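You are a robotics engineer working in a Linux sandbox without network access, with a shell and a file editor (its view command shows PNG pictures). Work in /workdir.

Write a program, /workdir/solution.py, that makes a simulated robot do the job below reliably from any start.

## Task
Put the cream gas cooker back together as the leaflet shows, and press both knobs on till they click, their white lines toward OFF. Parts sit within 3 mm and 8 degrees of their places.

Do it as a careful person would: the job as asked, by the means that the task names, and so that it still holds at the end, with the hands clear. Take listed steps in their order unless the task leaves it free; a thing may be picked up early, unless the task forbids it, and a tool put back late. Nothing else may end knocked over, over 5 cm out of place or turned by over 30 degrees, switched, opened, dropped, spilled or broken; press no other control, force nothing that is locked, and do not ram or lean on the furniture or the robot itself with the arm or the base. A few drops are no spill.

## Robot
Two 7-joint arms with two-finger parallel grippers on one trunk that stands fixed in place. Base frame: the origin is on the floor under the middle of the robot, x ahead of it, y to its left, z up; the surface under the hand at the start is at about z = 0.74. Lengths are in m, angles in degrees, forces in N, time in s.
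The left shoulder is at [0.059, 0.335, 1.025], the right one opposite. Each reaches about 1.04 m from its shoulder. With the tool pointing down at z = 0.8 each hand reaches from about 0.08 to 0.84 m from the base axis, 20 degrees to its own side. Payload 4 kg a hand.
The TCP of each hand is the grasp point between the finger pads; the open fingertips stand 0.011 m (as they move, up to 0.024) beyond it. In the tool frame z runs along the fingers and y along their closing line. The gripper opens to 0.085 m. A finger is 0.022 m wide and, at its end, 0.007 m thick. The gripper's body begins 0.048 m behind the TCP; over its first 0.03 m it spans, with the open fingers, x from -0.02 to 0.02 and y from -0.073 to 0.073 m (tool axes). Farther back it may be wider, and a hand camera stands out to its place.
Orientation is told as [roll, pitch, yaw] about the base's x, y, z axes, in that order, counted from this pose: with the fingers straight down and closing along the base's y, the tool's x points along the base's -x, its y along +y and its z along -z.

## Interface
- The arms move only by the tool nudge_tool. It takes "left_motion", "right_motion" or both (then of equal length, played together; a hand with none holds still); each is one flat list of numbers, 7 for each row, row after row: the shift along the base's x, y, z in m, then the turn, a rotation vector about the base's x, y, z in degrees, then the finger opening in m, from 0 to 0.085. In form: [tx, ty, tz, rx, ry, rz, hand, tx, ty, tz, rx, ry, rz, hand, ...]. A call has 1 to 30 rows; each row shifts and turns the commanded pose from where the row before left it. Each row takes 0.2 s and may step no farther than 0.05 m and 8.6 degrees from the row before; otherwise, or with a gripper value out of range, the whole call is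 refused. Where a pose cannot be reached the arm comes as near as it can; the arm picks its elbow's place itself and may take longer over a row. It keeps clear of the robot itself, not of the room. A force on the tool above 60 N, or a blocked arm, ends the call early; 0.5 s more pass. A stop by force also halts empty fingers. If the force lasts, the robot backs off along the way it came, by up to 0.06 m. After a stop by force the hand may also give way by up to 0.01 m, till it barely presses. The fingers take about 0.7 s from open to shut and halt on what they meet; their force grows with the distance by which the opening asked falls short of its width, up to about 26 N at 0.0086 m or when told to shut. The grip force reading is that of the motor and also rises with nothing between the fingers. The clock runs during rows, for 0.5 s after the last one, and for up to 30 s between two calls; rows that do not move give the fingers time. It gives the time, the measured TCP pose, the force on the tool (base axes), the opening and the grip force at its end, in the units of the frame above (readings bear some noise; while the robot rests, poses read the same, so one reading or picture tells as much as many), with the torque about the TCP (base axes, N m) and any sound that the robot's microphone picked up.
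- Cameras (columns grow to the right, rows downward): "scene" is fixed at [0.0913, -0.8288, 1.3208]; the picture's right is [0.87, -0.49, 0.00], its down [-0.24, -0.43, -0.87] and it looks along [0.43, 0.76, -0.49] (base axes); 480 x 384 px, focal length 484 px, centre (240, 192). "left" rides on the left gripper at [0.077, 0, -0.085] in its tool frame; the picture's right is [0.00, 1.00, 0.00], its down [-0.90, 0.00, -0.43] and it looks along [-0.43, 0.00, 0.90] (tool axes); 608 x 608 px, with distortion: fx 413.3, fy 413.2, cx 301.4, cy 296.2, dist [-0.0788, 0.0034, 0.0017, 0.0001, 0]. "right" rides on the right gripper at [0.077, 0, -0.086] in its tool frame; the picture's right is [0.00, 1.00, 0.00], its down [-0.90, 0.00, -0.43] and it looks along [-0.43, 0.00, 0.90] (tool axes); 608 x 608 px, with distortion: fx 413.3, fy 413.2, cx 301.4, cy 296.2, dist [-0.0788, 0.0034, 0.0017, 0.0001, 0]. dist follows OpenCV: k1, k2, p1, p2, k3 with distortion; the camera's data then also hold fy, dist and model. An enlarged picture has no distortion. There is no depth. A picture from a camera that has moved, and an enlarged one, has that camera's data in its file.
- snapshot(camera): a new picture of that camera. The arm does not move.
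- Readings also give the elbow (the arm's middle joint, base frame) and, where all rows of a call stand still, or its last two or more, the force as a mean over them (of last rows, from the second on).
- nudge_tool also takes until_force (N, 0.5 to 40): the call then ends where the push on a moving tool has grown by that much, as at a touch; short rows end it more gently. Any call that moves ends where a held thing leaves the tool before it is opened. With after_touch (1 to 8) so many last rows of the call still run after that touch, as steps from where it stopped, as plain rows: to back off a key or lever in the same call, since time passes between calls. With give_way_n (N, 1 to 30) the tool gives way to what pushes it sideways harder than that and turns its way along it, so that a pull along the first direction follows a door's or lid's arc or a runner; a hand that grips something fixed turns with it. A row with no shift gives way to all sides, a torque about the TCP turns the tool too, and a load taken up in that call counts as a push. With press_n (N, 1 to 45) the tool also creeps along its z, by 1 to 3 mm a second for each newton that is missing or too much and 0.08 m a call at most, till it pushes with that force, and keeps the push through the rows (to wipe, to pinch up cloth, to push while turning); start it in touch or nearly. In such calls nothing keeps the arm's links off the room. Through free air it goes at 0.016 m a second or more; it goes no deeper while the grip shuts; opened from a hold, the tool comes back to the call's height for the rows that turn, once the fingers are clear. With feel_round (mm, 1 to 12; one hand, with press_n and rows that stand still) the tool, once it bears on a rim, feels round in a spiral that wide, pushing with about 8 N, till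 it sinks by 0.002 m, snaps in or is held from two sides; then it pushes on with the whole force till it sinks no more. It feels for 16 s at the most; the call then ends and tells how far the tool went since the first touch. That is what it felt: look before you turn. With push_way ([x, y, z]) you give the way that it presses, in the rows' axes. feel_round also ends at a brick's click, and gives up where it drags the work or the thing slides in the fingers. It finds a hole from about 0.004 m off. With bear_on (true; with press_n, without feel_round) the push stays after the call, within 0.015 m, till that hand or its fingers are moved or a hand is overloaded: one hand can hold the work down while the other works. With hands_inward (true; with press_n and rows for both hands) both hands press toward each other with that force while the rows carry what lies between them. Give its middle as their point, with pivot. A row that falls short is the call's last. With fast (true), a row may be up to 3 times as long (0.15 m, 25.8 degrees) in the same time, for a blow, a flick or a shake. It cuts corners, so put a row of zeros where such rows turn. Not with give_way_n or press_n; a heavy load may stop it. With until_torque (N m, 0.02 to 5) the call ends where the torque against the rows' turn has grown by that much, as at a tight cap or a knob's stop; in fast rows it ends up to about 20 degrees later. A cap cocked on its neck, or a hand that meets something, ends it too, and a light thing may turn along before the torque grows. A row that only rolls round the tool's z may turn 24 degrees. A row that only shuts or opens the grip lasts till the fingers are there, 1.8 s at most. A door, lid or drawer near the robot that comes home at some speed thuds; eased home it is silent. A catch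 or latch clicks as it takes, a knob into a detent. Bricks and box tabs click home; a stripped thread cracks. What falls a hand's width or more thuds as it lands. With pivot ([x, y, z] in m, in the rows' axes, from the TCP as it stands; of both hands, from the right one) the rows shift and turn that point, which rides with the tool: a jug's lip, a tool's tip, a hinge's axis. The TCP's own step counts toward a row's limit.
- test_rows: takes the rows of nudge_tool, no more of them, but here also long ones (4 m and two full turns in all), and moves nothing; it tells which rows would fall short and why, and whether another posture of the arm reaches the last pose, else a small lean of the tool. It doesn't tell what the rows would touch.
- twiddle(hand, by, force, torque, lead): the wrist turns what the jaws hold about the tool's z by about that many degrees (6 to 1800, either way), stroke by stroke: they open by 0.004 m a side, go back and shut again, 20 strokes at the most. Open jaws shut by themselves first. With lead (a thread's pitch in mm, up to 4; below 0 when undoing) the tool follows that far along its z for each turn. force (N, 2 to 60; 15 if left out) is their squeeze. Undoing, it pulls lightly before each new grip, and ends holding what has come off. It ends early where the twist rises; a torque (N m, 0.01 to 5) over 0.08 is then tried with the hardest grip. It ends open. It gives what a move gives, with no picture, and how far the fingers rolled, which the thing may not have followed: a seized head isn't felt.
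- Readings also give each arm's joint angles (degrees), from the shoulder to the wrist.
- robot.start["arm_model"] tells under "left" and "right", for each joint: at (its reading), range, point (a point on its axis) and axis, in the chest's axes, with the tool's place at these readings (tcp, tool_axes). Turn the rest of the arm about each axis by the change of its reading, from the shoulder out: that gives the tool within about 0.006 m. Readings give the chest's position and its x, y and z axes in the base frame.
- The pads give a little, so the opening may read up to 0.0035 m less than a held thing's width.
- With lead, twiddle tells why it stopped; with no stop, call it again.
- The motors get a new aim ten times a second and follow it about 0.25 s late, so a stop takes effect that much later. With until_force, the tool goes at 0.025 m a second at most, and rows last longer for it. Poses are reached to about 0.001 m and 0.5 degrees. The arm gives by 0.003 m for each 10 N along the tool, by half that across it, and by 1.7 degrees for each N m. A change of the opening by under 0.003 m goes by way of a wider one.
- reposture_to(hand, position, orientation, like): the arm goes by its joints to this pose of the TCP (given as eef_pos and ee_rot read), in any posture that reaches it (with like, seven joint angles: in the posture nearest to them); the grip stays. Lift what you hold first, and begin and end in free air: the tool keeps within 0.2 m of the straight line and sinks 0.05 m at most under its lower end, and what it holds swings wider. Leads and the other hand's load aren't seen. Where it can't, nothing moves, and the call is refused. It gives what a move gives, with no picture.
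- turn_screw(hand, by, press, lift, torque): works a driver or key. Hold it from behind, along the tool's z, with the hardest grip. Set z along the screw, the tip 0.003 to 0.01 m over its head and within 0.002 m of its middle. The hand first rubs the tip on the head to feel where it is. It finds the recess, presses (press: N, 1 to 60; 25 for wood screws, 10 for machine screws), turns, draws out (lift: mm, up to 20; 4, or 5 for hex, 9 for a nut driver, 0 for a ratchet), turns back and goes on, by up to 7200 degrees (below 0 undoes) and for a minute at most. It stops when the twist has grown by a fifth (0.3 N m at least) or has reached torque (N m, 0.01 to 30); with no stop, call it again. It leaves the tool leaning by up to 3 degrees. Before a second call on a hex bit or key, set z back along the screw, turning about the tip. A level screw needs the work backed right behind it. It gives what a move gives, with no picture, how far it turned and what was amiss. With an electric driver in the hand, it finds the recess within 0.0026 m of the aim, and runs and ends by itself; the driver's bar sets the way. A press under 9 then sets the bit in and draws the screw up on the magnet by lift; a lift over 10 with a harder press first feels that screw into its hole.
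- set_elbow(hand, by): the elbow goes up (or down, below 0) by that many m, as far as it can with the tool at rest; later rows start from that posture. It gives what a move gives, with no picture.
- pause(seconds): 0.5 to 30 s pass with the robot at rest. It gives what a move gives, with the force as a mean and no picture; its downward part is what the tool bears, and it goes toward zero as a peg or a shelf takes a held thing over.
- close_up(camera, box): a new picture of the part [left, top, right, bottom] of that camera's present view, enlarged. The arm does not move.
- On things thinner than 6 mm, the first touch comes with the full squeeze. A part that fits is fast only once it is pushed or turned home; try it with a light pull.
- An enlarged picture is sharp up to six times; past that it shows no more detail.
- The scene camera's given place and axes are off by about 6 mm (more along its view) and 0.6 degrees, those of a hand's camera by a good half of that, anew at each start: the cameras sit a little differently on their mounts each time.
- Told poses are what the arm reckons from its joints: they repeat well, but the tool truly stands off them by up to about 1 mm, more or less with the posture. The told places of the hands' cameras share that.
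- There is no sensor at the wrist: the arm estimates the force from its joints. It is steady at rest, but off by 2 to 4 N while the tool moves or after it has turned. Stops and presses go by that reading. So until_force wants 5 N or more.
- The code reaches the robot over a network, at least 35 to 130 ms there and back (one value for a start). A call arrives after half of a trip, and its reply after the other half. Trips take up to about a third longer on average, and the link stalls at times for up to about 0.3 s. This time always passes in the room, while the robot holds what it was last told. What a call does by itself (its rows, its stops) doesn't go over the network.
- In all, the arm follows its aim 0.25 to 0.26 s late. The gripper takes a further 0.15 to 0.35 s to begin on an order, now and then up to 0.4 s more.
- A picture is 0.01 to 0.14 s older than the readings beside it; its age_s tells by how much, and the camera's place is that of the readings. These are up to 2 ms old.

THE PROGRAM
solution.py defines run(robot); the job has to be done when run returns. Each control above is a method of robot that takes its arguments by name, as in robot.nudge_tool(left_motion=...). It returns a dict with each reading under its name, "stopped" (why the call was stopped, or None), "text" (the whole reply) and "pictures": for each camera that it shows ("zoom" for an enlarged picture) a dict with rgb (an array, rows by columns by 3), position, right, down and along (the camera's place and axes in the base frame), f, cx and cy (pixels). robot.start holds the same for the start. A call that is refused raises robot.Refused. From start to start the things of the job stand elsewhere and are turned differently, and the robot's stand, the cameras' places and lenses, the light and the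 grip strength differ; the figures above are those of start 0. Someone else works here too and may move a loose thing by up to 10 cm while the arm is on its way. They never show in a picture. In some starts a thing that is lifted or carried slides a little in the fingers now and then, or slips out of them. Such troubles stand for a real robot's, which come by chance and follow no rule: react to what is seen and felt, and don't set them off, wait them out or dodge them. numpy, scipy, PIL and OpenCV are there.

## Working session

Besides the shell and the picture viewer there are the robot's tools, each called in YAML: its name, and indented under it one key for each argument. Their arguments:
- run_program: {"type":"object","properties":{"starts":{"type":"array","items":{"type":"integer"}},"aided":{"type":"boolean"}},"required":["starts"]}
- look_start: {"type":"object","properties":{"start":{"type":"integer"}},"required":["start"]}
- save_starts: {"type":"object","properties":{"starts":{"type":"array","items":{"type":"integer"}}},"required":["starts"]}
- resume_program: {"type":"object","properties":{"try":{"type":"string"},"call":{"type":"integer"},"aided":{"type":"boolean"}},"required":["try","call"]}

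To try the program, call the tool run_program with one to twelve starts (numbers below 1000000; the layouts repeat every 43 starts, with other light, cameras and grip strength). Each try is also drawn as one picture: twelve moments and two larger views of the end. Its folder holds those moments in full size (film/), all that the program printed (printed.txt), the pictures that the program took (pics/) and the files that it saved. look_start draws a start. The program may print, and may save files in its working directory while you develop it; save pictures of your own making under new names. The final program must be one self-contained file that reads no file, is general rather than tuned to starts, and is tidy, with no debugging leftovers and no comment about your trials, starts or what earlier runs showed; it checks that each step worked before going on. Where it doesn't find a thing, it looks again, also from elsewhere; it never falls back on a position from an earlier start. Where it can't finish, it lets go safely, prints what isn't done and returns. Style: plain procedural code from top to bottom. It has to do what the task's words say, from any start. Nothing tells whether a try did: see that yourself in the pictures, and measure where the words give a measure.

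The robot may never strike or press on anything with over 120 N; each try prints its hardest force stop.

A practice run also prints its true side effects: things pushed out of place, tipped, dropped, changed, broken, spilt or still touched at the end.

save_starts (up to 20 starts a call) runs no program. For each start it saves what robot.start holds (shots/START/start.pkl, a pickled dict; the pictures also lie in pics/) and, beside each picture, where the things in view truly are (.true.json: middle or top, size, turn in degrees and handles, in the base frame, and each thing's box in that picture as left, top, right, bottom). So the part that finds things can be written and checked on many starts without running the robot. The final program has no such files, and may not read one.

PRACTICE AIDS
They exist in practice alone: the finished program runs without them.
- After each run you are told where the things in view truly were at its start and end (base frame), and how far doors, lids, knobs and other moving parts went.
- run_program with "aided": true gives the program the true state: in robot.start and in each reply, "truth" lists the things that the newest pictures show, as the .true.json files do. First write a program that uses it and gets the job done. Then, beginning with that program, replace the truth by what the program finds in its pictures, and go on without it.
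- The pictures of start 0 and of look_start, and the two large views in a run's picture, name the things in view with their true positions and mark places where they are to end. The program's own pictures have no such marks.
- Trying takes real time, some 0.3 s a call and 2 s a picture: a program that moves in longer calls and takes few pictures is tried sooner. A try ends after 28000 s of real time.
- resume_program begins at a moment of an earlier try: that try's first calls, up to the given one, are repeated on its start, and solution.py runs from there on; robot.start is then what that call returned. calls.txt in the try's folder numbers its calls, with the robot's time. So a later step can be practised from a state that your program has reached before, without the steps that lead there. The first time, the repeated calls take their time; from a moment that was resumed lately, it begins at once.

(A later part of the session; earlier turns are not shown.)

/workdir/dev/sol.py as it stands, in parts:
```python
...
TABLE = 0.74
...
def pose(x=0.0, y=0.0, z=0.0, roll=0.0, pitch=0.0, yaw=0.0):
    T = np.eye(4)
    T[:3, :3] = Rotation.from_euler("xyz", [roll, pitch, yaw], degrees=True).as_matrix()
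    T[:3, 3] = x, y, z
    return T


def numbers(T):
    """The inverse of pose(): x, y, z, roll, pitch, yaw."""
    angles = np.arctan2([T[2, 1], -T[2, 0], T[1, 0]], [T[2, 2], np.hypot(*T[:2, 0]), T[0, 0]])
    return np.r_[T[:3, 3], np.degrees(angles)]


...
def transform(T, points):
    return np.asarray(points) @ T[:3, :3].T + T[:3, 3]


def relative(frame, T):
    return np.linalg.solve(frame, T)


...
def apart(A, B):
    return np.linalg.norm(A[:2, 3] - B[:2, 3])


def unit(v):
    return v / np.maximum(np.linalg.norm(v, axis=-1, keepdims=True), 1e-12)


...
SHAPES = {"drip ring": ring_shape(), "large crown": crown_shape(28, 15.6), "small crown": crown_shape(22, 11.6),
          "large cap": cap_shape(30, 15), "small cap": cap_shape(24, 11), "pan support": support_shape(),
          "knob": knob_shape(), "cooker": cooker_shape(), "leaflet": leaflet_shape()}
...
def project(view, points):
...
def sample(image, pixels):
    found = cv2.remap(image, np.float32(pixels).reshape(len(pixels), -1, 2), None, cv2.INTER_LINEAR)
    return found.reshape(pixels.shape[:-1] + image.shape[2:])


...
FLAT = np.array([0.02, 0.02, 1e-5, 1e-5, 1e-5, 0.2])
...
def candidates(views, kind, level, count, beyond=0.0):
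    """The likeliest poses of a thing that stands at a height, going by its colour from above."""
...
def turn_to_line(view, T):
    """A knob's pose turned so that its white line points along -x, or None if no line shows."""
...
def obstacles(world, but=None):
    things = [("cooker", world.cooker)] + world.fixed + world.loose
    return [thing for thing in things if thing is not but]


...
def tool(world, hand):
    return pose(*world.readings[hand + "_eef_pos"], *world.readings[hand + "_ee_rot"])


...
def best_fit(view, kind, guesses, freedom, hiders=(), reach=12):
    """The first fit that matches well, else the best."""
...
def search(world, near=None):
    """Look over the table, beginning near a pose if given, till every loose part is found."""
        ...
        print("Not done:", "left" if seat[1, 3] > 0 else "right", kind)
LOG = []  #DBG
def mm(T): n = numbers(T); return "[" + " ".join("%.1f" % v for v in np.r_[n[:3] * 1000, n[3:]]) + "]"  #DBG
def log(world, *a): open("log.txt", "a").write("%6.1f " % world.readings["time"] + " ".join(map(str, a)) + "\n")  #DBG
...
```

```bash
cd /workdir; ls runs/012_start0; cat runs/012_start0/log.txt | cut -c1-190
```

```text
calls.txt
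film
film.png
log.txt
pics
printed.txt
solution.py
states.pkl
   4.5   at right [380.0 -360.0 1020.0 0.0 0.0 -60.0] J [-16   4 -12 107   0  68 124] model [ 0.44 69.36 66.94]
  10.4   at left [452.3 14.4 965.8 0.0 12.0 165.0] J [ 43  23   2  93   5  52 -29] model [  0.51  53.77 218.2 ]
  10.4   pic 1 left 0.0852
  14.0   at left [508.0 47.9 1022.5 0.0 2.0 90.0] J [ 21  31 -17  69   7  78  53] model [  0.61  79.31 126.62]
  14.0   pic 2 left 0.0852
  18.4   at left [464.5 49.5 1031.9 0.0 -28.0 0.0] J [ 22  15 -31 100  38  53 108] model [ 0.48 52.43 69.  ]
  18.4   pic 3 left 0.0852
  18.4   cooker [541.3 -0.7 784.5 0.1 0.3 0.0] 0.86 0.94
  18.4   cooker [539.9 0.7 784.2 0.3 0.0 0.1] 0.81 0.88
  18.4   cooker [546.1 0.2 786.0 -0.1 -0.3 0.0] 0.76 0.82
  18.4 CAL left [-0.3  4.9 -9.5] [ 0.22 -0.01  0.1 ] [ 0.5401  0.     -0.0546] 0.3
  22.9   at left [380.0 360.0 1020.0 0.0 -0.0 60.0] J [-15   4 -10 107   0  68 125] model [ 0.44 69.36 66.94]
  27.1   at right [454.4 -14.9 965.8 0.0 12.0 -165.0] J [ 37  23  -5  93  10  53 -33] model [  0.51  53.83 217.94]
  27.1   pic 4 right 0.0852
  30.7   at right [510.1 -48.4 1022.5 0.0 2.0 -90.0] J [ 17  33 -25  68  11  80  49] model [  0.61  79.47 126.44]
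  30.7   pic 5 right 0.0852
  35.3   at right [466.5 -50.0 1031.9 0.0 -28.0 0.0] J [ 16  17 -39  99  41  55 106] model [ 0.48 52.36 68.72]
  35.3   pic 6 right 0.0852
  35.3   cooker [540.4 -0.2 792.7 0.0 0.2 0.0] 0.86 0.94
  35.3   cooker [539.2 0.9 792.1 -0.0 0.3 -0.0] 0.83 0.83
  35.3   cooker [539.1 -0.7 791.5 -0.2 0.2 -0.1] 0.8 0.82
  35.3 CAL right [-0.7  1.5 -2.1] [-0.12  0.    0.38] [ 0.539  -0.0006 -0.3501] 0.24
  35.3 LEAFLET ['[315.6 75.6 -55.0 0.0 -0.0 6.4]']
  35.3 SEARCH ['drip ring', 'drip ring', 'small crown', 'large crown', 'small cap', 'large cap', 'pan support', 'pan support', 'knob', 'knob']
  40.8   at right [536.8 -363.4 1056.1 0.0 2.0 -90.0] J [-17  25 -19  74   5  82  89] model [ 0.59 82.18 92.33]
  40.8   pic 7 right 0.0852
  40.8     loc pan support [638.0 -247.6 740.0 -0.0 0.0 6.5] 0.98 0.68 1.2
  40.8   NEW pan support [638.0 -247.6 740.0 -0.0 0.0 6.5]
  40.8     loc drip ring [372.1 -277.2 740.0 -0.0 0.0 -0.0] 0.91 1.0 0.73
  40.8   NEW drip ring [372.1 -277.2 740.0 -0.0 0.0 -0.0]
  40.8     loc large crown [531.3 -408.7 740.0 -0.0 -0.0 0.0] 0.9 1.0 1.63
  40.8   NEW large crown [531.3 -408.7 740.0 -0.0 -0.0 0.0]
  40.8     loc small cap [626.4 -424.6 740.0 0.0 0.0 -0.0] 1.0 1.0 1.32
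  40.8   NEW small cap [626.4 -424.6 740.0 0.0 0.0 -0.0]
  40.8     loc knob [443.3 -396.0 740.0 0.0 -0.0 -0.0] 0.97 1.0 2.08
  40.8   NEW knob [443.3 -396.0 740.0 0.0 -0.0 4.7]
  40.8 SEARCH ['drip ring', 'drip ring', 'small crown', 'large cap', 'pan support', 'pan support', 'knob', 'knob']
  43.9   at right [380.0 -360.0 1020.0 0.0 0.0 -60.0] J [-28   4 -24 107   2  68 123] model [ 0.44 69.36 66.94]
  46.1   at left [541.2 362.2 1056.1 0.0 2.0 90.0] J [-7 24 -3 73  0 82 94] model [ 0.59 82.49 92.42]
  46.1   pic 8 left 0.0852
  46.1     loc pan support [629.9 269.6 740.0 -0.0 0.0 2.2] 0.92 0.94 0.93
  46.1   NEW pan support [629.9 269.6 740.0 -0.0 0.0 2.2]
  46.1     loc drip ring [456.0 238.5 740.0 -0.0 0.0 -0.0] 1.0 0.81 0.99
  46.1   NEW drip ring [456.0 238.5 740.0 -0.0 0.0 -0.0]
  46.1     loc large cap [456.3 418.3 740.0 -0.0 -0.0 -0.0] 1.0 1.0 1.29
  46.1   NEW large cap [456.3 418.3 740.0 -0.0 -0.0 -0.0]
  46.1     loc small cap [359.4 395.6 740.0 -0.0 0.0 -0.0] 0.62 1.0 0.78
  46.1   NEW small cap [359.4 395.6 740.0 -0.0 0.0 -0.0]
  46.1     loc knob [598.5 418.7 740.0 0.0 -0.0 -0.0] 1.0 1.0 3.01
  46.1   NEW knob [598.5 418.7 740.0 0.0 -0.0 3.0]
  46.1 SEARCH ['small crown']
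  49.3   at left [380.0 360.0 1020.0 0.0 -0.0 60.0] J [-13   4  -8 107   0  68 124] model [ 0.44 69.36 66.94]
  52.5   at right [706.8 -374.8 997.0 0.0 2.0 -90.0] J [ -8  53 -14  32  10  95  90] model [ 0.71 95.42 88.64]
  52.5   pic 9 right 0.0852
  52.5     loc pan support [638.0 -246.2 740.0 0.0 0.0 6.6] 0.93 0.57 0.78
  52.5     loc large crown [531.4 -407.6 740.0 -0.0 0.0 0.0] 0.84 1.0 1.21
  52.5     loc small cap [626.6 -423.5 740.0 0.0 0.0 0.0] 0.99 1.0 1.11
  52.5     loc small crown [410.1 -566.8 740.0 0.0 -0.0 0.0] 0.41 0.79 0.45
  52.5 SEARCH ['small crown']
  56.6   at right [380.0 -360.0 1020.0 0.0 0.0 -60.0] J [-28   5 -24 106   1  68 123] model [ 0.44 69.36 66.94]
  60.0   at left [711.2 371.6 997.0 0.0 2.0 90.0] J [-5 54 -2 29  0 96 93] model [ 0.71 96.59 88.79]
  60.0   pic 10 left 0.0852
  60.0     loc pan support [630.1 270.4 740.0 -0.0 -0.0 2.2] 0.95 0.68 0.99
  60.0     loc large cap [460.2 419.8 740.0 -0.0 -0.0 -0.0] 0.63 0.78 1.18
  60.0     loc knob [598.7 419.4 740.0 0.0 0.0 3.0] 0.88 1.0 2.88
  60.0 SEARCH ['small crown']
  64.4   at left [380.0 360.0 1020.0 0.0 -0.0 60.0] J [-14   4  -9 107   0  68 124] model [ 0.44 69.36 66.94]
  66.4   at right [366.8 -362.3 1056.1 0.0 2.0 -90.0] J [-29   1 -21 103  -1  75  97] model [ 0.46 75.96 94.06]
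  66.4   pic 11 right 0.0852
  66.4     loc drip ring [372.5 -277.8 740.0 -0.0 0.0 -0.0] 1.0 1.0 0.98
  66.4     loc knob [443.4 -396.5 740.0 -0.0 -0.0 4.7] 0.9 1.0 2.48
  66.4     loc large crown [531.3 -409.1 740.0 -0.0 0.0 -0.0] 0.93 1.0 1.8
  66.4     loc small cap [626.2 -425.0 740.0 0.0 0.0 0.0] 0.96 1.0 1.46
  66.4 SEARCH ['small crown']
  69.3   at right [380.0 -360.0 1020.0 0.0 0.0 -60.0] J [-27   5 -23 106   2  68 123] model [ 0.44 69.36 66.94]
  71.3   at left [371.2 363.3 1056.1 0.0 2.0 90.0] J [-14   1  -6 103  -2  75  99] model [ 0.46 75.97 93.85]
  71.3   pic 12 left 0.0852
  71.3     loc drip ring [456.3 238.8 740.0 -0.0 -0.0 0.0] 1.0 0.82 1.18
  71.3   GONE small cap [359.4 395.6 740.0 -0.0 0.0 -0.0]
  71.3     loc pan support [630.0 270.0 740.0 -0.0 0.0 2.3] 0.91 0.57 0.78
  71.3     loc large cap [456.1 418.7 740.0 -0.0 -0.0 -0.0] 1.0 1.0 1.24
  71.3     loc knob [598.6 419.1 740.0 0.0 0.0 3.4] 0.88 1.0 3.27
  71.3     loc small crown [360.1 393.9 740.0 0.0 0.0 -0.0] 0.93 1.0 1.77
  71.3   NEW small crown [360.1 393.9 740.0 0.0 0.0 -0.0]
  71.3 PLAN drip ring [372.5 -277.8 740.0 -0.0 0.0 -0.0] 2.03 right True [423.2 -248.5 768.6 -10.0 0.0 -60.0] [589.3 -54.6 823.6 -10.0 -0.0 -60.4]
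  75.5   at left [380.0 360.0 1020.0 0.0 -0.0 60.0] J [-13   4  -8 107   0  68 124] model [ 0.44 69.36 66.94]
  77.7   at right [423.2 -248.5 898.6 -10.0 0.0 -60.0] J [ -4  28 -27 103  16  62  89] model [ 0.46 61.09 85.97]
  77.7   pic 13 right 0.0235
  77.7     loc drip ring [371.9 -278.6 740.0 -0.0 0.0 -0.0] 0.88 0.99 0.98
  80.1   pic 14 right 0.0235
  80.1     loc drip ring [371.9 -278.6 740.0 -0.0 0.0 -0.0] 0.84 0.88 1.09
  86.1   GRIP drip ring [-0.1 -0.3 0.3 0.2 0.0 -0.1] 0.0041 22.4 [1.5, -0.6, -0.9]
  91.3   at right [589.3 -54.6 898.6 -10.0 -0.0 -60.4] J [ 19  57 -24  46  19  89  82] model [ 0.68 88.77 91.88]
  91.3   pic 15 right 0.0041
  91.3   HELD drip ring [0.6 0.1 0.1 0.2 -1.1 -0.0] 0.75 0.63
  91.3   HOB [0.9 0.5 0.6 -0.1 0.0 -0.1] 0.81 0.23
  94.0   ABOVE [0.1 -3.0 15.0 0.0 0.2 0.0]
  97.8   DOWN [-0.2 0.3 1.4 -0.3 -0.2 -0.0] [0.5, -0.5, 4.4] False []
 101.8   pic 16 right 0.024
 101.8   SEATED? drip ring [1.0 0.7 0.5 -0.4 0.2 -0.0] 0.8 0.8
 101.8 PLAN drip ring [456.3 238.8 740.0 -0.0 -0.0 0.0] 2.1 left True [501.1 276.4 768.6 10.0 0.0 130.0] [590.0 52.9 823.6 10.0 -0.0 59.6]
 107.1   at right [380.0 -360.0 1020.0 0.0 0.0 -60.0] J [-30   5 -26 107   2  68 122] model [ 0.44 69.36 66.94]
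 110.3   at left [501.1 276.4 898.6 10.0 0.0 130.0] J [ 1 32 -1 92 -7 63 51] model [  0.51  62.73 137.25]
 110.3   pic 17 left 0.024
 110.3     loc drip ring [454.8 239.1 740.0 -0.0 0.0 -0.0] 0.88 0.96 0.76
 110.3     loc small crown [359.1 394.4 740.0 0.0 0.0 -0.0] 0.91 0.89 1.87
 112.7   pic 18 left 0.024
 112.7     loc drip ring [455.1 238.6 740.0 0.0 0.0 -0.0] 0.72 0.87 0.63
 118.4   GRIP drip ring [0.1 0.4 0.3 -0.2 -0.1 0.1] 0.0053 24.3 [-0.3, 0.0, 0.5]
 123.9   at left [590.0 52.9 898.6 10.0 -0.0 59.6] J [ 22  56 -14  45  11  89  87] model [ 0.68 89.06 91.31]
 123.9   pic 19 left 0.0053
 123.9   HELD drip ring [1.4 -0.3 -0.5 1.2 -0.8 -0.0] 0.76 0.67
 123.9   HOB [0.8 0.5 0.2 0.0 -0.1 0.3] 0.8 0.24
 126.8   ABOVE [-0.2 2.5 14.1 0.6 0.2 0.1]
 130.6   DOWN [-0.1 -0.5 1.1 -0.1 0.1 0.1] [-1.6, 1.0, 3.6] False []
 134.6   pic 20 left 0.024
 134.6   SEATED? drip ring [1.6 0.1 0.1 0.1 0.1 0.0] 0.85 0.79
 134.6 PLAN small crown [359.1 394.4 740.0 0.0 0.0 -0.0] 0.85 left True [359.1 394.4 766.1 0.0 0.0 70.0] [538.5 -83.6 827.1 0.0 -0.0 49.6]
 139.1   at left [359.1 394.4 896.1 0.0 0.0 70.0] J [-24  13 -14 124   5  43 117] model [ 0.35 43.97 72.73]
 139.1   pic 21 left 0.0619
 139.1     loc large cap [455.9 418.7 740.0 -0.0 -0.0 -0.0] 0.87 0.72 1.29
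 139.1     loc knob [598.3 418.9 740.0 0.0 0.0 2.6] 0.89 0.62 2.38
 139.1     loc small crown [359.8 393.9 740.0 0.0 0.0 -0.0] 0.92 1.0 1.8
 141.2   pic 22 left 0.0619
 141.2     loc small crown [360.0 394.0 740.0 0.0 -0.0 -0.0] 0.93 1.0 1.66
 147.1   GRIP small crown [0.0 -0.5 0.6 -0.1 0.0 0.1] 0.0439 26.0 [0.1, 0.0, -0.1]
 153.9   at left [538.5 -83.6 896.1 0.0 -0.0 49.6] J [ 33  52 -19  54  16  75  81] model [ 0.66 75.75 94.22]
 153.9   pic 23 left 0.0439
 153.9   HELD small crown [0.5 -0.7 0.5 -0.1 -0.0 0.0] 0.94 0.83
 153.9   HOB [0.6 0.9 -1.0 0.3 -0.3 -0.3] 0.52 0.48
 156.5   ABOVE [-0.1 0.3 14.9 0.2 -0.1 0.1]
 160.3   DOWN [-0.1 -0.5 0.6 -0.2 -0.1 -0.3] [0.3, 0.2, 4.1] False []
 164.3   pic 24 left 0.0624
 164.3   SEATED? small crown [1.1 1.1 -0.8 0.8 -0.2 -0.0] 0.79 0.81
 164.3 PLAN large crown [531.3 -409.1 740.0 -0.0 0.0 -0.0] 1.71 right True [531.3 -409.1 763.9 -0.0 -0.0 -90.0] [539.5 82.4 824.9 0.0 -0.0 -40.4]
 169.5   at left [380.0 360.0 1020.0 0.0 -0.0 60.0] J [-19   4 -15 107   1  68 123] model [ 0.44 69.36 66.94]
 172.0   at right [531.3 -409.1 893.9 -0.0 -0.0 -90.0] J [-20  32 -16  92  10  55  90] model [ 0.51 55.68 90.12]
 172.0   pic 25 right 0.0739
 172.0     loc knob [443.4 -396.1 740.0 -0.0 -0.0 5.2] 0.93 1.0 2.09
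 172.0     loc large crown [531.4 -408.9 740.0 -0.0 0.0 -0.0] 0.92 1.0 1.66
 172.0     loc small cap [626.5 -424.8 740.0 0.0 0.0 0.0] 1.0 1.0 1.52
 174.2   pic 26 right 0.0739
 174.2     loc knob [443.7 -395.7 740.0 -0.0 -0.0 5.2] 0.95 1.0 1.3
 174.2     loc large crown [531.5 -408.5 740.0 0.0 0.0 -0.0] 0.9 1.0 1.64
 174.2     loc small cap [626.3 -424.5 740.0 0.0 0.0 0.0] 0.94 0.82 1.29
 180.0   GRIP large crown [-0.2 0.9 -0.1 0.0 -0.0 -0.3] 0.0559 25.8 [-0.4, -0.8, -1.4]
 186.8   at right [539.5 82.4 893.9 0.0 -0.0 -40.4] J [ 30  54 -27  53  22  76  86] model [ 0.66 75.45 84.8 ]
 186.8   pic 27 right 0.0559
 186.8   HELD large crown [0.1 -0.3 -0.7 -0.2 0.1 -0.0] 0.93 0.86
 186.8   HOB [-0.5 -0.2 -0.5 0.0 0.1 0.0] 0.85 0.41
 189.4   ABOVE [0.2 0.1 14.6 -0.2 -0.3 -0.1]
 193.2   DOWN [-0.2 0.4 -0.8 -0.2 0.1 -0.1] [1.5, 0.3, 0.8] False []
 196.8   pic 28 right 0.0744
 196.8   SEATED? large crown [-0.1 -0.0 -0.6 -0.4 0.1 -0.0] 0.77 0.81
 196.8 PLAN small cap [626.3 -424.5 740.0 0.0 0.0 0.0] 0.32 right True [626.3 -424.5 766.0 -0.0 0.0 -90.0] [538.5 -83.6 840.0 0.0 -0.0 -50.4]
 201.7   at right [626.3 -424.5 896.0 -0.0 0.0 -90.0] J [-18  44 -18  69  13  67  90] model [ 0.6  66.51 87.44]
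 201.7   pic 29 right 0.0665
 201.7     loc small cap [626.9 -423.9 740.0 0.0 0.0 0.0] 1.0 1.0 1.17
 203.7   pic 30 right 0.0665
 203.7     loc small cap [626.4 -424.5 740.0 0.0 0.0 -0.0] 0.88 1.0 1.3
 209.6   GRIP small cap [-0.4 -0.7 -0.4 -0.2 0.1 0.1] 0.0475 25.8 [3.2, -2.0, -0.7]
 215.6   at right [538.5 -83.6 896.0 0.0 -0.0 -50.4] J [ 12  41 -27  78  20  64  87] model [ 0.57 62.39 84.45]
 215.6   pic 31 right 0.0475
 215.6   HELD small cap [-1.4 0.3 -0.3 0.2 -0.1 -0.0] 0.94 0.66
 215.6   HOB [0.5 -0.4 -0.3 0.1 0.1 -0.0] 0.88 0.33
 217.9   ABOVE [0.5 -1.0 14.1 0.0 -0.0 -0.0]
 221.7   DOWN [0.5 0.7 -0.3 -0.2 0.4 0.0] [-0.8, 1.6, 3.3] False []
 225.7   pic 32 right 0.0655
 225.7   SEATED? small cap [1.3 -0.4 -1.2 -0.3 -0.4 0.0] 0.93 1.0
 225.7 PLAN large cap [455.9 418.7 740.0 -0.0 -0.0 -0.0] 0.31 left True [455.9 418.7 763.5 -0.0 -0.0 80.0] [539.5 82.4 837.5 0.0 -0.0 59.6]
 229.3   at right [380.0 -360.0 1020.0 0.0 0.0 -60.0] J [-29   4 -26 107   2  68 123] model [ 0.44 69.36 66.94]
 231.5   at left [455.9 418.7 893.5 -0.0 -0.0 80.0] J [-18  24  -8 107   5  48 107] model [ 0.44 49.53 79.1 ]
 231.5   pic 33 left 0.0785
 231.5     loc large cap [456.0 418.4 740.0 -0.0 -0.0 -0.0] 1.0 1.0 1.28
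 231.5     loc knob [598.4 418.7 740.0 0.0 0.0 2.6] 0.95 1.0 3.36
 233.5   pic 34 left 0.0785
 233.5     loc large cap [455.7 418.2 740.0 -0.0 -0.0 -0.0] 0.96 1.0 1.29
 239.4   GRIP large cap [0.0 0.4 0.3 -0.1 -0.3 0.1] 0.0595 25.1 [0.4, 0.6, -0.6]
 245.2   at left [539.5 82.4 893.5 0.0 -0.0 59.6] J [ 19  39 -14  79  10  62  85] model [ 0.57 62.2  93.79]
 245.2   pic 35 left 0.0595
 245.2   HELD large cap [-0.2 0.4 0.3 -0.3 0.4 -0.0] 0.85 0.68
 245.2   HOB [0.9 0.7 0.2 -0.0 0.0 0.3] 0.88 0.3
 247.8   ABOVE [-0.1 -0.1 14.3 0.0 -0.3 -0.0]
 251.6   DOWN [-0.3 0.6 0.5 -0.1 0.2 0.0] [-1.7, 0.4, 2.2] False []
 255.6   pic 36 left 0.078
 255.6   SEATED? large cap [0.1 1.5 -1.3 0.5 -0.1 -0.0] 0.96 1.0
 255.6 PLAN pan support [630.0 270.0 740.0 -0.0 0.0 2.3] 1.19 left True [628.5 306.6 804.2 0.0 12.0 92.3] [539.7 119.1 859.2 0.0 12.0 89.6]
 258.8   at left [628.5 306.6 934.2 0.0 12.0 92.3] J [-10  41 -12  69  -3  69  89] model [ 0.61 69.67 90.58]
 258.8   pic 37 left 0.024
 258.8     loc pan support [629.7 269.8 740.0 -0.0 0.0 2.3] 0.88 0.94 0.89
 260.7   pic 38 left 0.024
 260.7     loc pan support [629.7 270.0 740.0 -0.0 0.0 2.2] 0.89 0.87 0.92
 265.9   GRIP pan support [-0.4 -0.0 0.4 -0.1 -0.4 -0.0] 0.006 25.6 [0.7, -0.3, -0.2]
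 270.8   at left [539.7 119.1 934.2 0.0 12.0 89.6] J [  8  33 -13  85  -4  58  72] model [  0.55  58.84 108.4 ]
 270.8   pic 39 left 0.006
 270.8   HELD pan support [0.4 -0.2 -0.0 -0.1 0.1 -0.1] 0.94 0.75
 270.8   HOB [0.9 0.7 0.2 0.0 0.1 0.3] 0.93 0.25
 274.1   ABOVE [-3.0 -0.1 14.6 -0.0 -0.2 -0.2]
 277.9   DOWN [0.4 -0.3 -0.0 0.1 0.1 0.3] [-1.0, 1.1, 1.8] False []
 282.6   pic 40 left 0.024
 282.6   SEATED? pan support [1.1 1.2 -0.3 -0.1 0.1 0.7] 0.84 0.82
 282.6 PLAN pan support [638.0 -246.2 740.0 0.0 0.0 6.6] 1.0 right True [642.3 -282.6 804.2 -0.0 12.0 -83.4] [538.2 -120.2 859.2 0.0 12.0 -90.4]
 286.1   at left [380.0 360.0 1020.0 0.0 -0.0 60.0] J [-18   4 -14 107   1  68 124] model [ 0.44 69.36 66.94]
 289.1   at right [642.3 -282.6 934.2 -0.0 12.0 -83.4] J [-11  45 -21  62   3  74  92] model [ 0.63 74.04 84.38]
 289.1   pic 41 right 0.0235
 289.1     loc pan support [637.2 -247.3 740.0 0.0 0.0 6.5] 0.9 0.93 1.01
 289.1     loc knob [442.5 -395.7 740.0 -0.0 -0.0 5.6] 0.95 1.0 0.94
 289.1     loc pan support [629.8 -183.1 740.0 0.0 -0.0 6.5] 0.42 0.65 0.71
 291.2   pic 42 right 0.0235
 291.2     loc pan support [637.3 -247.2 740.0 0.0 0.0 6.5] 0.87 0.89 1.06
 296.4   GRIP pan support [-0.6 -0.2 0.1 0.5 0.1 0.2] 0.006 25.8 [-0.4, -2.0, -1.1]
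 301.3   at right [538.2 -120.2 934.2 0.0 12.0 -90.4] J [  2  33 -22  85   1  58  67] model [  0.54  58.47 109.06]
 301.3   pic 43 right 0.006
 301.3   HELD pan support [0.4 0.3 -0.1 0.0 -0.4 -0.3] 0.94 0.78
 301.3   HOB [0.9 0.4 0.1 0.0 0.2 -0.0] 0.93 0.24
 303.9   ABOVE [-3.2 0.3 14.6 -0.1 -0.1 0.0]
 307.5   DOWN [0.0 0.2 -0.1 0.2 0.1 0.1] [0.2, -0.4, 0.4] False []
 311.1   pic 44 right 0.024
 311.1   SEATED? pan support [0.6 0.1 -0.5 0.1 0.2 0.1] 0.86 0.82
 311.1 PLAN knob [442.5 -395.7 740.0 -0.0 -0.0 5.6] 0.39 right True [442.5 -395.7 767.6 0.0 -0.0 -24.4] [425.5 -82.9 825.6 0.0 -0.0 -30.4]
 314.6   at right [442.5 -395.7 897.6 0.0 -0.0 -24.4] J [-35  25 -34 109  18  50 147] model [ 0.43 49.01 26.91]
 314.6   pic 45 right 0.0499
 314.6     loc knob [443.7 -396.6 740.0 -0.0 -0.0 5.6] 0.9 1.0 3.35
 316.3   pic 46 right 0.0499
 316.3     loc knob [444.0 -397.4 740.0 -0.0 -0.0 5.5] 0.93 1.0 4.05
 321.4   GRIP knob [-0.0 -0.1 -0.6 -0.0 0.1 0.2] 0.0317 25.6 [0.3, 0.6, 1.6]
 327.3   at right [425.5 -82.9 897.6 0.0 -0.0 -30.4] J [ 12  31 -32  99  20  54  96] model [ 0.48 53.06 72.9 ]
 327.3   pic 47 right 0.0317
 327.3   HELD knob [-0.5 -0.4 -0.8 -0.2 0.1 0.0] 1.0 0.57
 327.3   HOB [1.0 -1.1 -0.1 -0.1 -0.1 0.0] 0.83 0.2
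 330.1   ABOVE [0.8 0.4 15.1 -0.3 0.1 0.0]
 333.6   | heard: snap
 333.6   DOWN [0.0 0.2 -0.4 -0.1 -0.3 0.1] [0.1, -0.8, 2.4] False ['snap']
 337.3   pic 48 right 0.0497
 337.3   SEATED? knob [1.2 -1.2 -1.8 1.7 1.4 0.0] 0.93 1.0
 337.3 PLAN knob [598.4 418.7 740.0 0.0 0.0 3.0] 0.38 left True [598.4 418.7 767.6 0.0 -0.0 33.0] [426.5 83.1 825.6 0.0 -0.0 29.6]
 340.8   at right [380.0 -360.0 1020.0 0.0 0.0 -60.0] J [-28   5 -24 106   2  68 122] model [ 0.44 69.36 66.94]
 343.7   at left [598.4 418.7 897.6 0.0 -0.0 33.0] J [-17  40 -14  77  10  63 148] model [ 0.57 63.25 31.33]
 343.7   pic 49 left 0.0499
 343.7     loc knob [598.3 418.7 740.0 0.0 0.0 3.0] 0.88 1.0 2.81
 345.4   pic 50 left 0.0499
 345.4     loc knob [598.4 418.8 740.0 0.0 -0.0 3.4] 0.9 1.0 3.73
 350.5   GRIP knob [0.5 0.6 -0.4 0.2 -0.2 0.3] 0.0317 25.8 [1.1, 0.2, -0.2]
 356.6   at left [426.5 83.1 897.6 0.0 -0.0 29.6] J [ 20  29 -19  99  11  53 106] model [ 0.48 53.12 72.09]
 356.6   pic 51 left 0.0317
 356.6   HELD knob [-0.1 0.9 -0.3 0.9 -0.3 -1.4] 1.0 0.57
 356.6   HOB [1.0 0.2 -0.2 0.1 -0.1 0.3] 0.84 0.19
 359.2   ABOVE [-0.1 -0.5 14.7 0.1 -0.0 -0.0]
 362.7   | heard: snap
 362.7   DOWN [0.1 -0.1 -0.2 0.2 -0.1 -0.0] [-0.5, -0.2, 3.4] False ['snap']
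 366.7   pic 52 left 0.0499
 366.7   SEATED? knob [1.1 -0.1 -1.2 -0.7 1.8 -0.0] 0.82 1.0
 370.1   at left [380.0 360.0 1020.0 0.0 -0.0 60.0] J [-12   4  -7 107   0  68 125] model [ 0.44 69.36 66.94]
```

View /workdir/runs/012_start0/film.png

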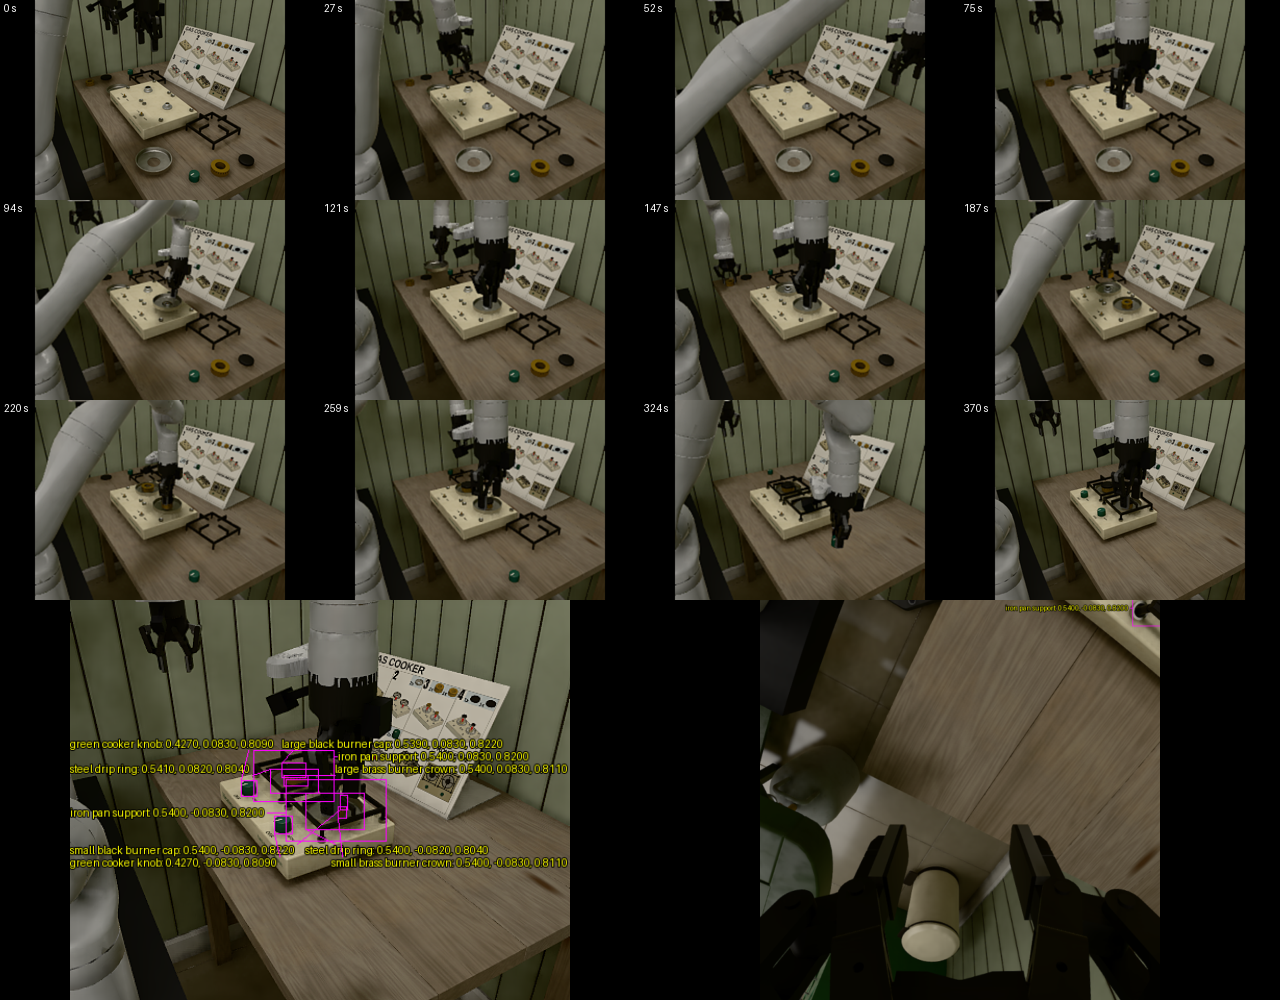

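```bash
cd /workdir/dev; cat > ed.py <<'E'
s=open('/workdir/dev/sol.py').read()
def R(a,b):
    global s
    assert s.count(a)==1,(s.count(a),a)
    s=s.replace(a,b)
def F(name,text):
    """replace function name (up to the next blank-blank line) by text"""
    global s
    a=s.index('\ndef '+name+'(')+1; b=s.find('\n\n\n',a)
    if b<0: b=s.index('\nLOG = []')
    s=s[:a]+text.strip('\n')+s[b:] if text.strip() else s[:a]+s[b+3:]
def W():
    open('/workdir/dev/sol.py','w').write(s); compile(s,'sol','exec'); open('/workdir/solution.py','w').write(s)
E
python3 - <<'E'
from ed import *
F('locate','''
def locate(world, view, kind, guess):
    """Fit a loose part that stands upright. Gives its pose and how well it matches: 0 if it is not
    there, None if the view can't tell."""
    hiders = [thing for thing in obstacles(world) if apart(thing[1], guess) > 0.015]
    T, match, shown = best_fit(view, kind, [guess, guess @ pose(0.003, 0.003), guess @ pose(-0.003, -0.003)], FLAT, hiders)
    if shown < 0.55 or unit(view["pose"][:3, 3] - T[:3, 3])[2] < 0.65:
        return guess, None
    form = SHAPES[kind]
    inside, outside = (project(view, transform(T, form[side])) for side in ("inside", "outside"))
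    contrast = {colour: np.median(sample(view[colour], inside)) - np.median(sample(view[colour], outside))
                for colour in ("pale", "dark", "brass", "green")}
    if match > 0.4: log(world, "    loc", kind, mm(T), round(match, 2), round(shown, 2), {k: round(float(c), 2) for k, c in contrast.items()})  #DBG
    own = contrast.pop(form["colour"])
    if kind == "knob":
        T = turn_to_line(view, T)
    if T is None or own < (0.1 if form["colour"] == "pale" else 0.4) or max(contrast.get(c, 0) for c in ("brass", "green")) > 0.8:
        return guess, 0
    return T, match * (match > 0.6)
''')
F('take_stock','''
def take_stock(world, view):
    """Bring the list of loose parts up to date with what a view shows."""
    found = [(kind, *locate(world, view, kind, T)) for kind, T in world.loose]
    old = list(world.loose)  #DBG
    world.loose = [(kind, T) for kind, T, match in found if match != 0]
    for kind in dict(world.steps):
        for guess in candidates([view], kind, TABLE, 4):
            if all(apart(guess, T) > 0.015 for _, T, match in found if match and match > 0.8):
                found.append((kind, *locate(world, view, kind, guess)))
    world.loose = []
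    for kind, T, match in sorted(found, key=lambda part: -(part[2] or 0)):
        if match != 0 and (match or any(T is known for _, known in old)) and all(apart(T, other) > 0.02 for _, other in world.loose):
            world.loose.append((kind, T))
    for tag, A, B in (("  GONE", old, world.loose), ("  NEW", world.loose, old)):  #DBG
        for k, T in A:  #DBG
            if not any(k == k2 and apart(T, T2) < 0.004 for k2, T2 in B): log(world, tag, k, mm(T))  #DBG
''')
R('''    found = [(kind, *locate(world, view, kind, T)) for kind, T in world.loose]
    old = list(world.loose)  #DBG
''','''    old = world.loose
    found = [(kind, *locate(world, view, kind, T)) for kind, T in old]
''')
R('''    fronts = []
    for hand''','''    fronts, places = [], []
    for hand''')
R('''        fronts += views
''','''        fronts += views
        places.append(numbers(world.cooker))
    world.cooker = pose(*np.mean(places, 0))
''')
R('''log(world, "  ABOVE", mm(relative(goal, tool(world, hand))))''','''log(world, "  ABOVE", mm(pose(*(numbers(tool(world, hand)) - numbers(goal)))))''')
R('''log(world, "  DOWN", mm(relative(goal, tool(world, hand))),''','''log(world, "  DOWN", mm(pose(*(numbers(tool(world, hand)) - numbers(goal)))),''')
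W()
E
cat > sm.py <<'E'
import sys,glob,re,numpy as np
for a in range(int(sys.argv[1]),int(sys.argv[2])+1):
  for d in glob.glob(f'/workdir/runs/{a:03d}_*'):
    try: L=open(d+'/log.txt').read().split('\n')
    except: continue
    print('==',d[14:],'plans',sum('PLAN' in l for l in L),'pics',sum('  pic' in l for l in L),'search',sum('SEARCH' in l for l in L),open(d+'/printed.txt').read()[-200:].replace('\n',';'))
    began=False
    for l in L:
        v=re.search(r'\[([-0-9. ]+)\]',l); v=np.array(v.group(1).split(),float) if v else None
        t=l.split(']')[-1].split()
        p=False
        if 'PLAN' in l: began=True; p=' False' in l or float(l.split(']')[1].split()[0])>4.5
        elif 'GONE' in l or 'FAILED' in l or '!!' in l or ('NEW' in l and began): p=True
        elif '  |' in l: p='heard: snap' not in l
        elif 'HELD' in l: p=v is None or abs(v[:3]).max()>2.5 or abs(v[3:]).max()>4 or float(t[0])<.6
        elif 'HOB' in l: p=abs(v[:3]).max()>2.2 or float(t[0])<.45
        elif 'DOWN' in l: p=abs(v[:2]).max()>1.7 or abs(v[2])>2
        elif 'PRESS' in l: p=True
        elif 'SEATED' in l: p=np.hypot(*v[:2])>2.5 or abs(v[2])>3 or abs(v[3:5]).max()>4 or float(t[0])<.6
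        elif 'CAL' in l: p=float(t[0])>.6
        if p: print(re.sub(r'-?0\.0\b','0',l)[:170])
E
```

```text
(no output)
```

run_program:
  starts: [1,2,3,4,5,6]

```text
start 1: the program ran to its end; ended at 354 s after 196 calls; force stops 0; side effects: none; picture: runs/013_start1/film.png
truly, at the start (base frame, m): steel drip ring middle [0.408, 0.348, 0.749], turned 0.0 degrees; large brass burner crown middle [0.498, -0.342, 0.75], turned 142.0 degrees; large black burner cap middle [0.524, 0.291, 0.748], turned -25.0 degrees; iron pan support middle [0.667, 0.338, 0.765], turned 171.0 degrees; steel drip ring middle [0.418, -0.2, 0.749], turned 12.0 degrees; small brass burner crown middle [0.471, 0.464, 0.75], turned 12.0 degrees; small black burner cap middle [0.629, -0.356, 0.748], turned -147.0 degrees; iron pan support middle [0.614, -0.196, 0.765], turned -1.0 degrees; green cooker knob middle [0.763, 0.464, 0.751], turned -66.0 degrees; green cooker knob middle [0.716, -0.339, 0.751], turned 43.0 degrees
truly, at the end (base frame, m): steel drip ring middle [0.59, 0.132, 0.804], turned -2.0 degrees; large brass burner crown middle [0.59, 0.133, 0.811], turned 161.0 degrees; large black burner cap middle [0.591, 0.132, 0.822], turned -24.0 degrees; iron pan support middle [0.59, 0.132, 0.82], turned 180.0 degrees; steel drip ring middle [0.589, -0.033, 0.804], turned 63.0 degrees; small brass burner crown middle [0.59, -0.034, 0.811], turned -27.0 degrees; small black burner cap middle [0.59, -0.033, 0.822], turned -126.0 degrees; iron pan support middle [0.59, -0.033, 0.82], turned 0.0 degrees; green cooker knob middle [0.477, 0.133, 0.809], turned -89.0 degrees; green cooker knob middle [0.477, -0.033, 0.809], turned -89.0 degrees

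start 2: the program ran to its end; ended at 885 s after 501 calls; force stops 0; side effects: none; picture: runs/013_start2/film.png
truly, at the start (base frame, m): steel drip ring middle [0.431, 0.272, 0.749], turned -78.0 degrees; large brass burner crown middle [0.432, -0.409, 0.75], turned -21.0 degrees; large black burner cap middle [0.498, 0.405, 0.748], turned 169.0 degrees; iron pan support middle [0.62, 0.257, 0.765], turned -81.0 degrees; steel drip ring middle [0.483, -0.255, 0.749], turned 51.0 degrees; small brass burner crown middle [0.386, 0.025, 0.75], turned -168.0 degrees; small black burner cap middle [0.532, -0.431, 0.748], turned 56.0 degrees; iron pan support middle [0.679, -0.305, 0.765], turned -166.0 degrees; green cooker knob middle [0.632, 0.408, 0.751], turned -154.0 degrees; green cooker knob middle [0.812, -0.336, 0.751], turned 124.0 degrees
truly, at the end (base frame, m): steel drip ring middle [0.59, 0.082, 0.804], turned -98.0 degrees; large brass burner crown middle [0.59, 0.083, 0.811], turned 9.0 degrees; large black burner cap middle [0.59, 0.082, 0.822], turned 138.0 degrees; iron pan support middle [0.59, 0.083, 0.82], turned -90.0 degrees; steel drip ring middle [0.589, -0.083, 0.804], turned 81.0 degrees; small brass burner crown middle [0.59, -0.083, 0.811], turned 152.0 degrees; small black burner cap middle [0.59, -0.083, 0.822], turned 87.0 degrees; iron pan support middle [0.59, -0.084, 0.82], turned -180.0 degrees; green cooker knob middle [0.657, 0.476, 0.751], turned -134.0 degrees; green cooker knob middle [0.477, -0.083, 0.809], turned -91.0 degrees
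Not done: right knob
Not done: left knob

start 3: the program ran to its end; ended at 569 s after 323 calls; force stops 0; side effects: none; picture: runs/013_start3/film.png
truly, at the start (base frame, m): steel drip ring middle [0.426, 0.278, 0.749], turned 98.0 degrees; large brass burner crown middle [0.442, -0.366, 0.75], turned 42.0 degrees; large black burner cap middle [0.523, 0.471, 0.748], turned 179.0 degrees; iron pan support middle [0.638, 0.309, 0.765], turned -97.0 degrees; steel drip ring middle [0.452, -0.225, 0.749], turned 148.0 degrees; small brass burner crown middle [0.443, 0.466, 0.75], turned -152.0 degrees; small black burner cap middle [0.598, -0.371, 0.748], turned -117.0 degrees; iron pan support middle [0.634, -0.216, 0.765], turned -82.0 degrees; green cooker knob middle [0.603, 0.473, 0.751], turned 140.0 degrees; green cooker knob middle [0.699, -0.375, 0.751], turned -7.0 degrees
truly, at the end (base frame, m): steel drip ring middle [0.591, 0.133, 0.804], turned 18.0 degrees; large brass burner crown middle [0.59, 0.133, 0.811], turned 81.0 degrees; large black burner cap middle [0.59, 0.133, 0.822], turned 128.0 degrees; iron pan support middle [0.59, 0.132, 0.82], turned -90.0 degrees; steel drip ring middle [0.59, -0.032, 0.804], turned -164.0 degrees; small brass burner crown middle [0.59, -0.033, 0.811], turned -162.0 degrees; small black burner cap middle [0.59, -0.033, 0.822], turned -87.0 degrees; iron pan support middle [0.59, -0.033, 0.82], turned -90.0 degrees; green cooker knob middle [0.477, -0.033, 0.809], turned -97.0 degrees
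Not done: left knob

start 4: the program ran to its end; ended at 44 s after 14 calls; force stops 0; side effects: none; picture: runs/013_start4/film.png
truly, at the start (base frame, m): steel drip ring middle [0.427, 0.367, 0.749], turned -174.0 degrees; large brass burner crown middle [0.43, -0.337, 0.75], turned -130.0 degrees; large black burner cap middle [0.409, 0.193, 0.748], turned 62.0 degrees; iron pan support middle [0.605, 0.35, 0.765], turned 103.0 degrees; steel drip ring middle [0.461, -0.181, 0.749], turned -135.0 degrees; small brass burner crown middle [0.494, 0.485, 0.75], turned 69.0 degrees; small black burner cap middle [0.517, -0.316, 0.748], turned -72.0 degrees; iron pan support middle [0.669, -0.217, 0.765], turned -90.0 degrees; green cooker knob middle [0.574, 0.482, 0.751], turned -67.0 degrees; green cooker knob middle [0.63, -0.345, 0.751], turned -28.0 degrees
truly, at the end (base frame, m): steel drip ring middle [0.427, 0.367, 0.749], turned -174.0 degrees; large brass burner crown middle [0.43, -0.337, 0.75], turned -130.0 degrees; large black burner cap middle [0.409, 0.193, 0.748], turned 62.0 degrees; iron pan support middle [0.605, 0.35, 0.765], turned 103.0 degrees; steel drip ring middle [0.461, -0.181, 0.749], turned -135.0 degrees; small brass burner crown middle [0.494, 0.485, 0.75], turned 69.0 degrees; small black burner cap middle [0.517, -0.316, 0.748], turned -72.0 degrees; iron pan support middle [0.669, -0.217, 0.765], turned -90.0 degrees; green cooker knob middle [0.574, 0.482, 0.751], turned -67.0 degrees; green cooker knob middle [0.63, -0.345, 0.751], turned -28.0 degrees
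Not done: right drip ring
Not done: left drip ring
Not done: right small crown
Not done: left large crown
Not done: right small cap
Not done: left large cap
Not done: left pan support
Not done: right pan support
Not done: right knob
Not done: left knob

start 5: the program ran to its end; ended at 428 s after 229 calls; force stops 0; side effects: none; picture: runs/013_start5/film.png
truly, at the start (base frame, m): steel drip ring middle [0.469, 0.297, 0.749], turned -92.0 degrees; large brass burner crown middle [0.404, -0.376, 0.75], turned 75.0 degrees; large black burner cap middle [0.861, 0.295, 0.748], turned -87.0 degrees; iron pan support middle [0.725, 0.26, 0.765], turned -6.0 degrees; steel drip ring middle [0.477, -0.246, 0.749], turned -79.0 degrees; small brass burner crown middle [0.584, 0.296, 0.75], turned -105.0 degrees; small black burner cap middle [0.617, -0.304, 0.748], turned -146.0 degrees; iron pan support middle [0.77, -0.313, 0.765], turned -170.0 degrees; green cooker knob middle [0.583, 0.409, 0.751], turned 151.0 degrees; green cooker knob middle [0.616, -0.227, 0.751], turned -101.0 degrees
truly, at the end (base frame, m): steel drip ring middle [0.64, 0.083, 0.804], turned -163.0 degrees; large brass burner crown middle [0.64, 0.083, 0.811], turned 85.0 degrees; large black burner cap middle [0.64, 0.083, 0.822], turned -178.0 degrees; iron pan support middle [0.641, 0.083, 0.82], turned -90.0 degrees; steel drip ring middle [0.641, -0.082, 0.804], turned -6.0 degrees; small brass burner crown middle [0.64, -0.083, 0.811], turned -125.0 degrees; small black burner cap middle [0.64, -0.082, 0.822], turned -126.0 degrees; iron pan support middle [0.64, -0.083, 0.82], turned -90.0 degrees; green cooker knob middle [0.527, 0.083, 0.809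], turned -89.0 degrees; green cooker knob middle [0.527, -0.083, 0.809], turned -92.0 degrees

start 6: the program ran to its end; ended at 347 s after 196 calls; force stops 0; side effects: none; picture: runs/013_start6/film.png
truly, at the start (base frame, m): steel drip ring middle [0.424, 0.297, 0.749], turned -22.0 degrees; large brass burner crown middle [0.453, -0.397, 0.75], turned 131.0 degrees; large black burner cap middle [0.53, 0.455, 0.748], turned -112.0 degrees; iron pan support middle [0.633, 0.304, 0.765], turned -108.0 degrees; steel drip ring middle [0.386, -0.231, 0.749], turned -5.0 degrees; small brass burner crown middle [0.35, 0.423, 0.75], turned 35.0 degrees; small black burner cap middle [0.688, -0.347, 0.748], turned 158.0 degrees; iron pan support middle [0.562, -0.213, 0.765], turned -81.0 degrees; green cooker knob middle [0.438, 0.439, 0.751], turned -38.0 degrees; green cooker knob middle [0.602, -0.35, 0.751], turned 177.0 degrees
truly, at the end (base frame, m): steel drip ring middle [0.54, 0.133, 0.804], turned -34.0 degrees; large brass burner crown middle [0.54, 0.133, 0.811], turned -179.0 degrees; large black burner cap middle [0.539, 0.133, 0.822], turned -143.0 degrees; iron pan support middle [0.54, 0.133, 0.82], turned -90.0 degrees; steel drip ring middle [0.54, -0.034, 0.804], turned -4.0 degrees; small brass burner crown middle [0.54, -0.033, 0.811], turned 4.0 degrees; small black burner cap middle [0.54, -0.032, 0.822], turned -163.0 degrees; iron pan support middle [0.54, -0.034, 0.82], turned -90.0 degrees; green cooker knob middle [0.427, 0.133, 0.809], turned -90.0 degrees; green cooker knob middle [0.427, -0.033, 0.809], turned -89.0 degrees
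```

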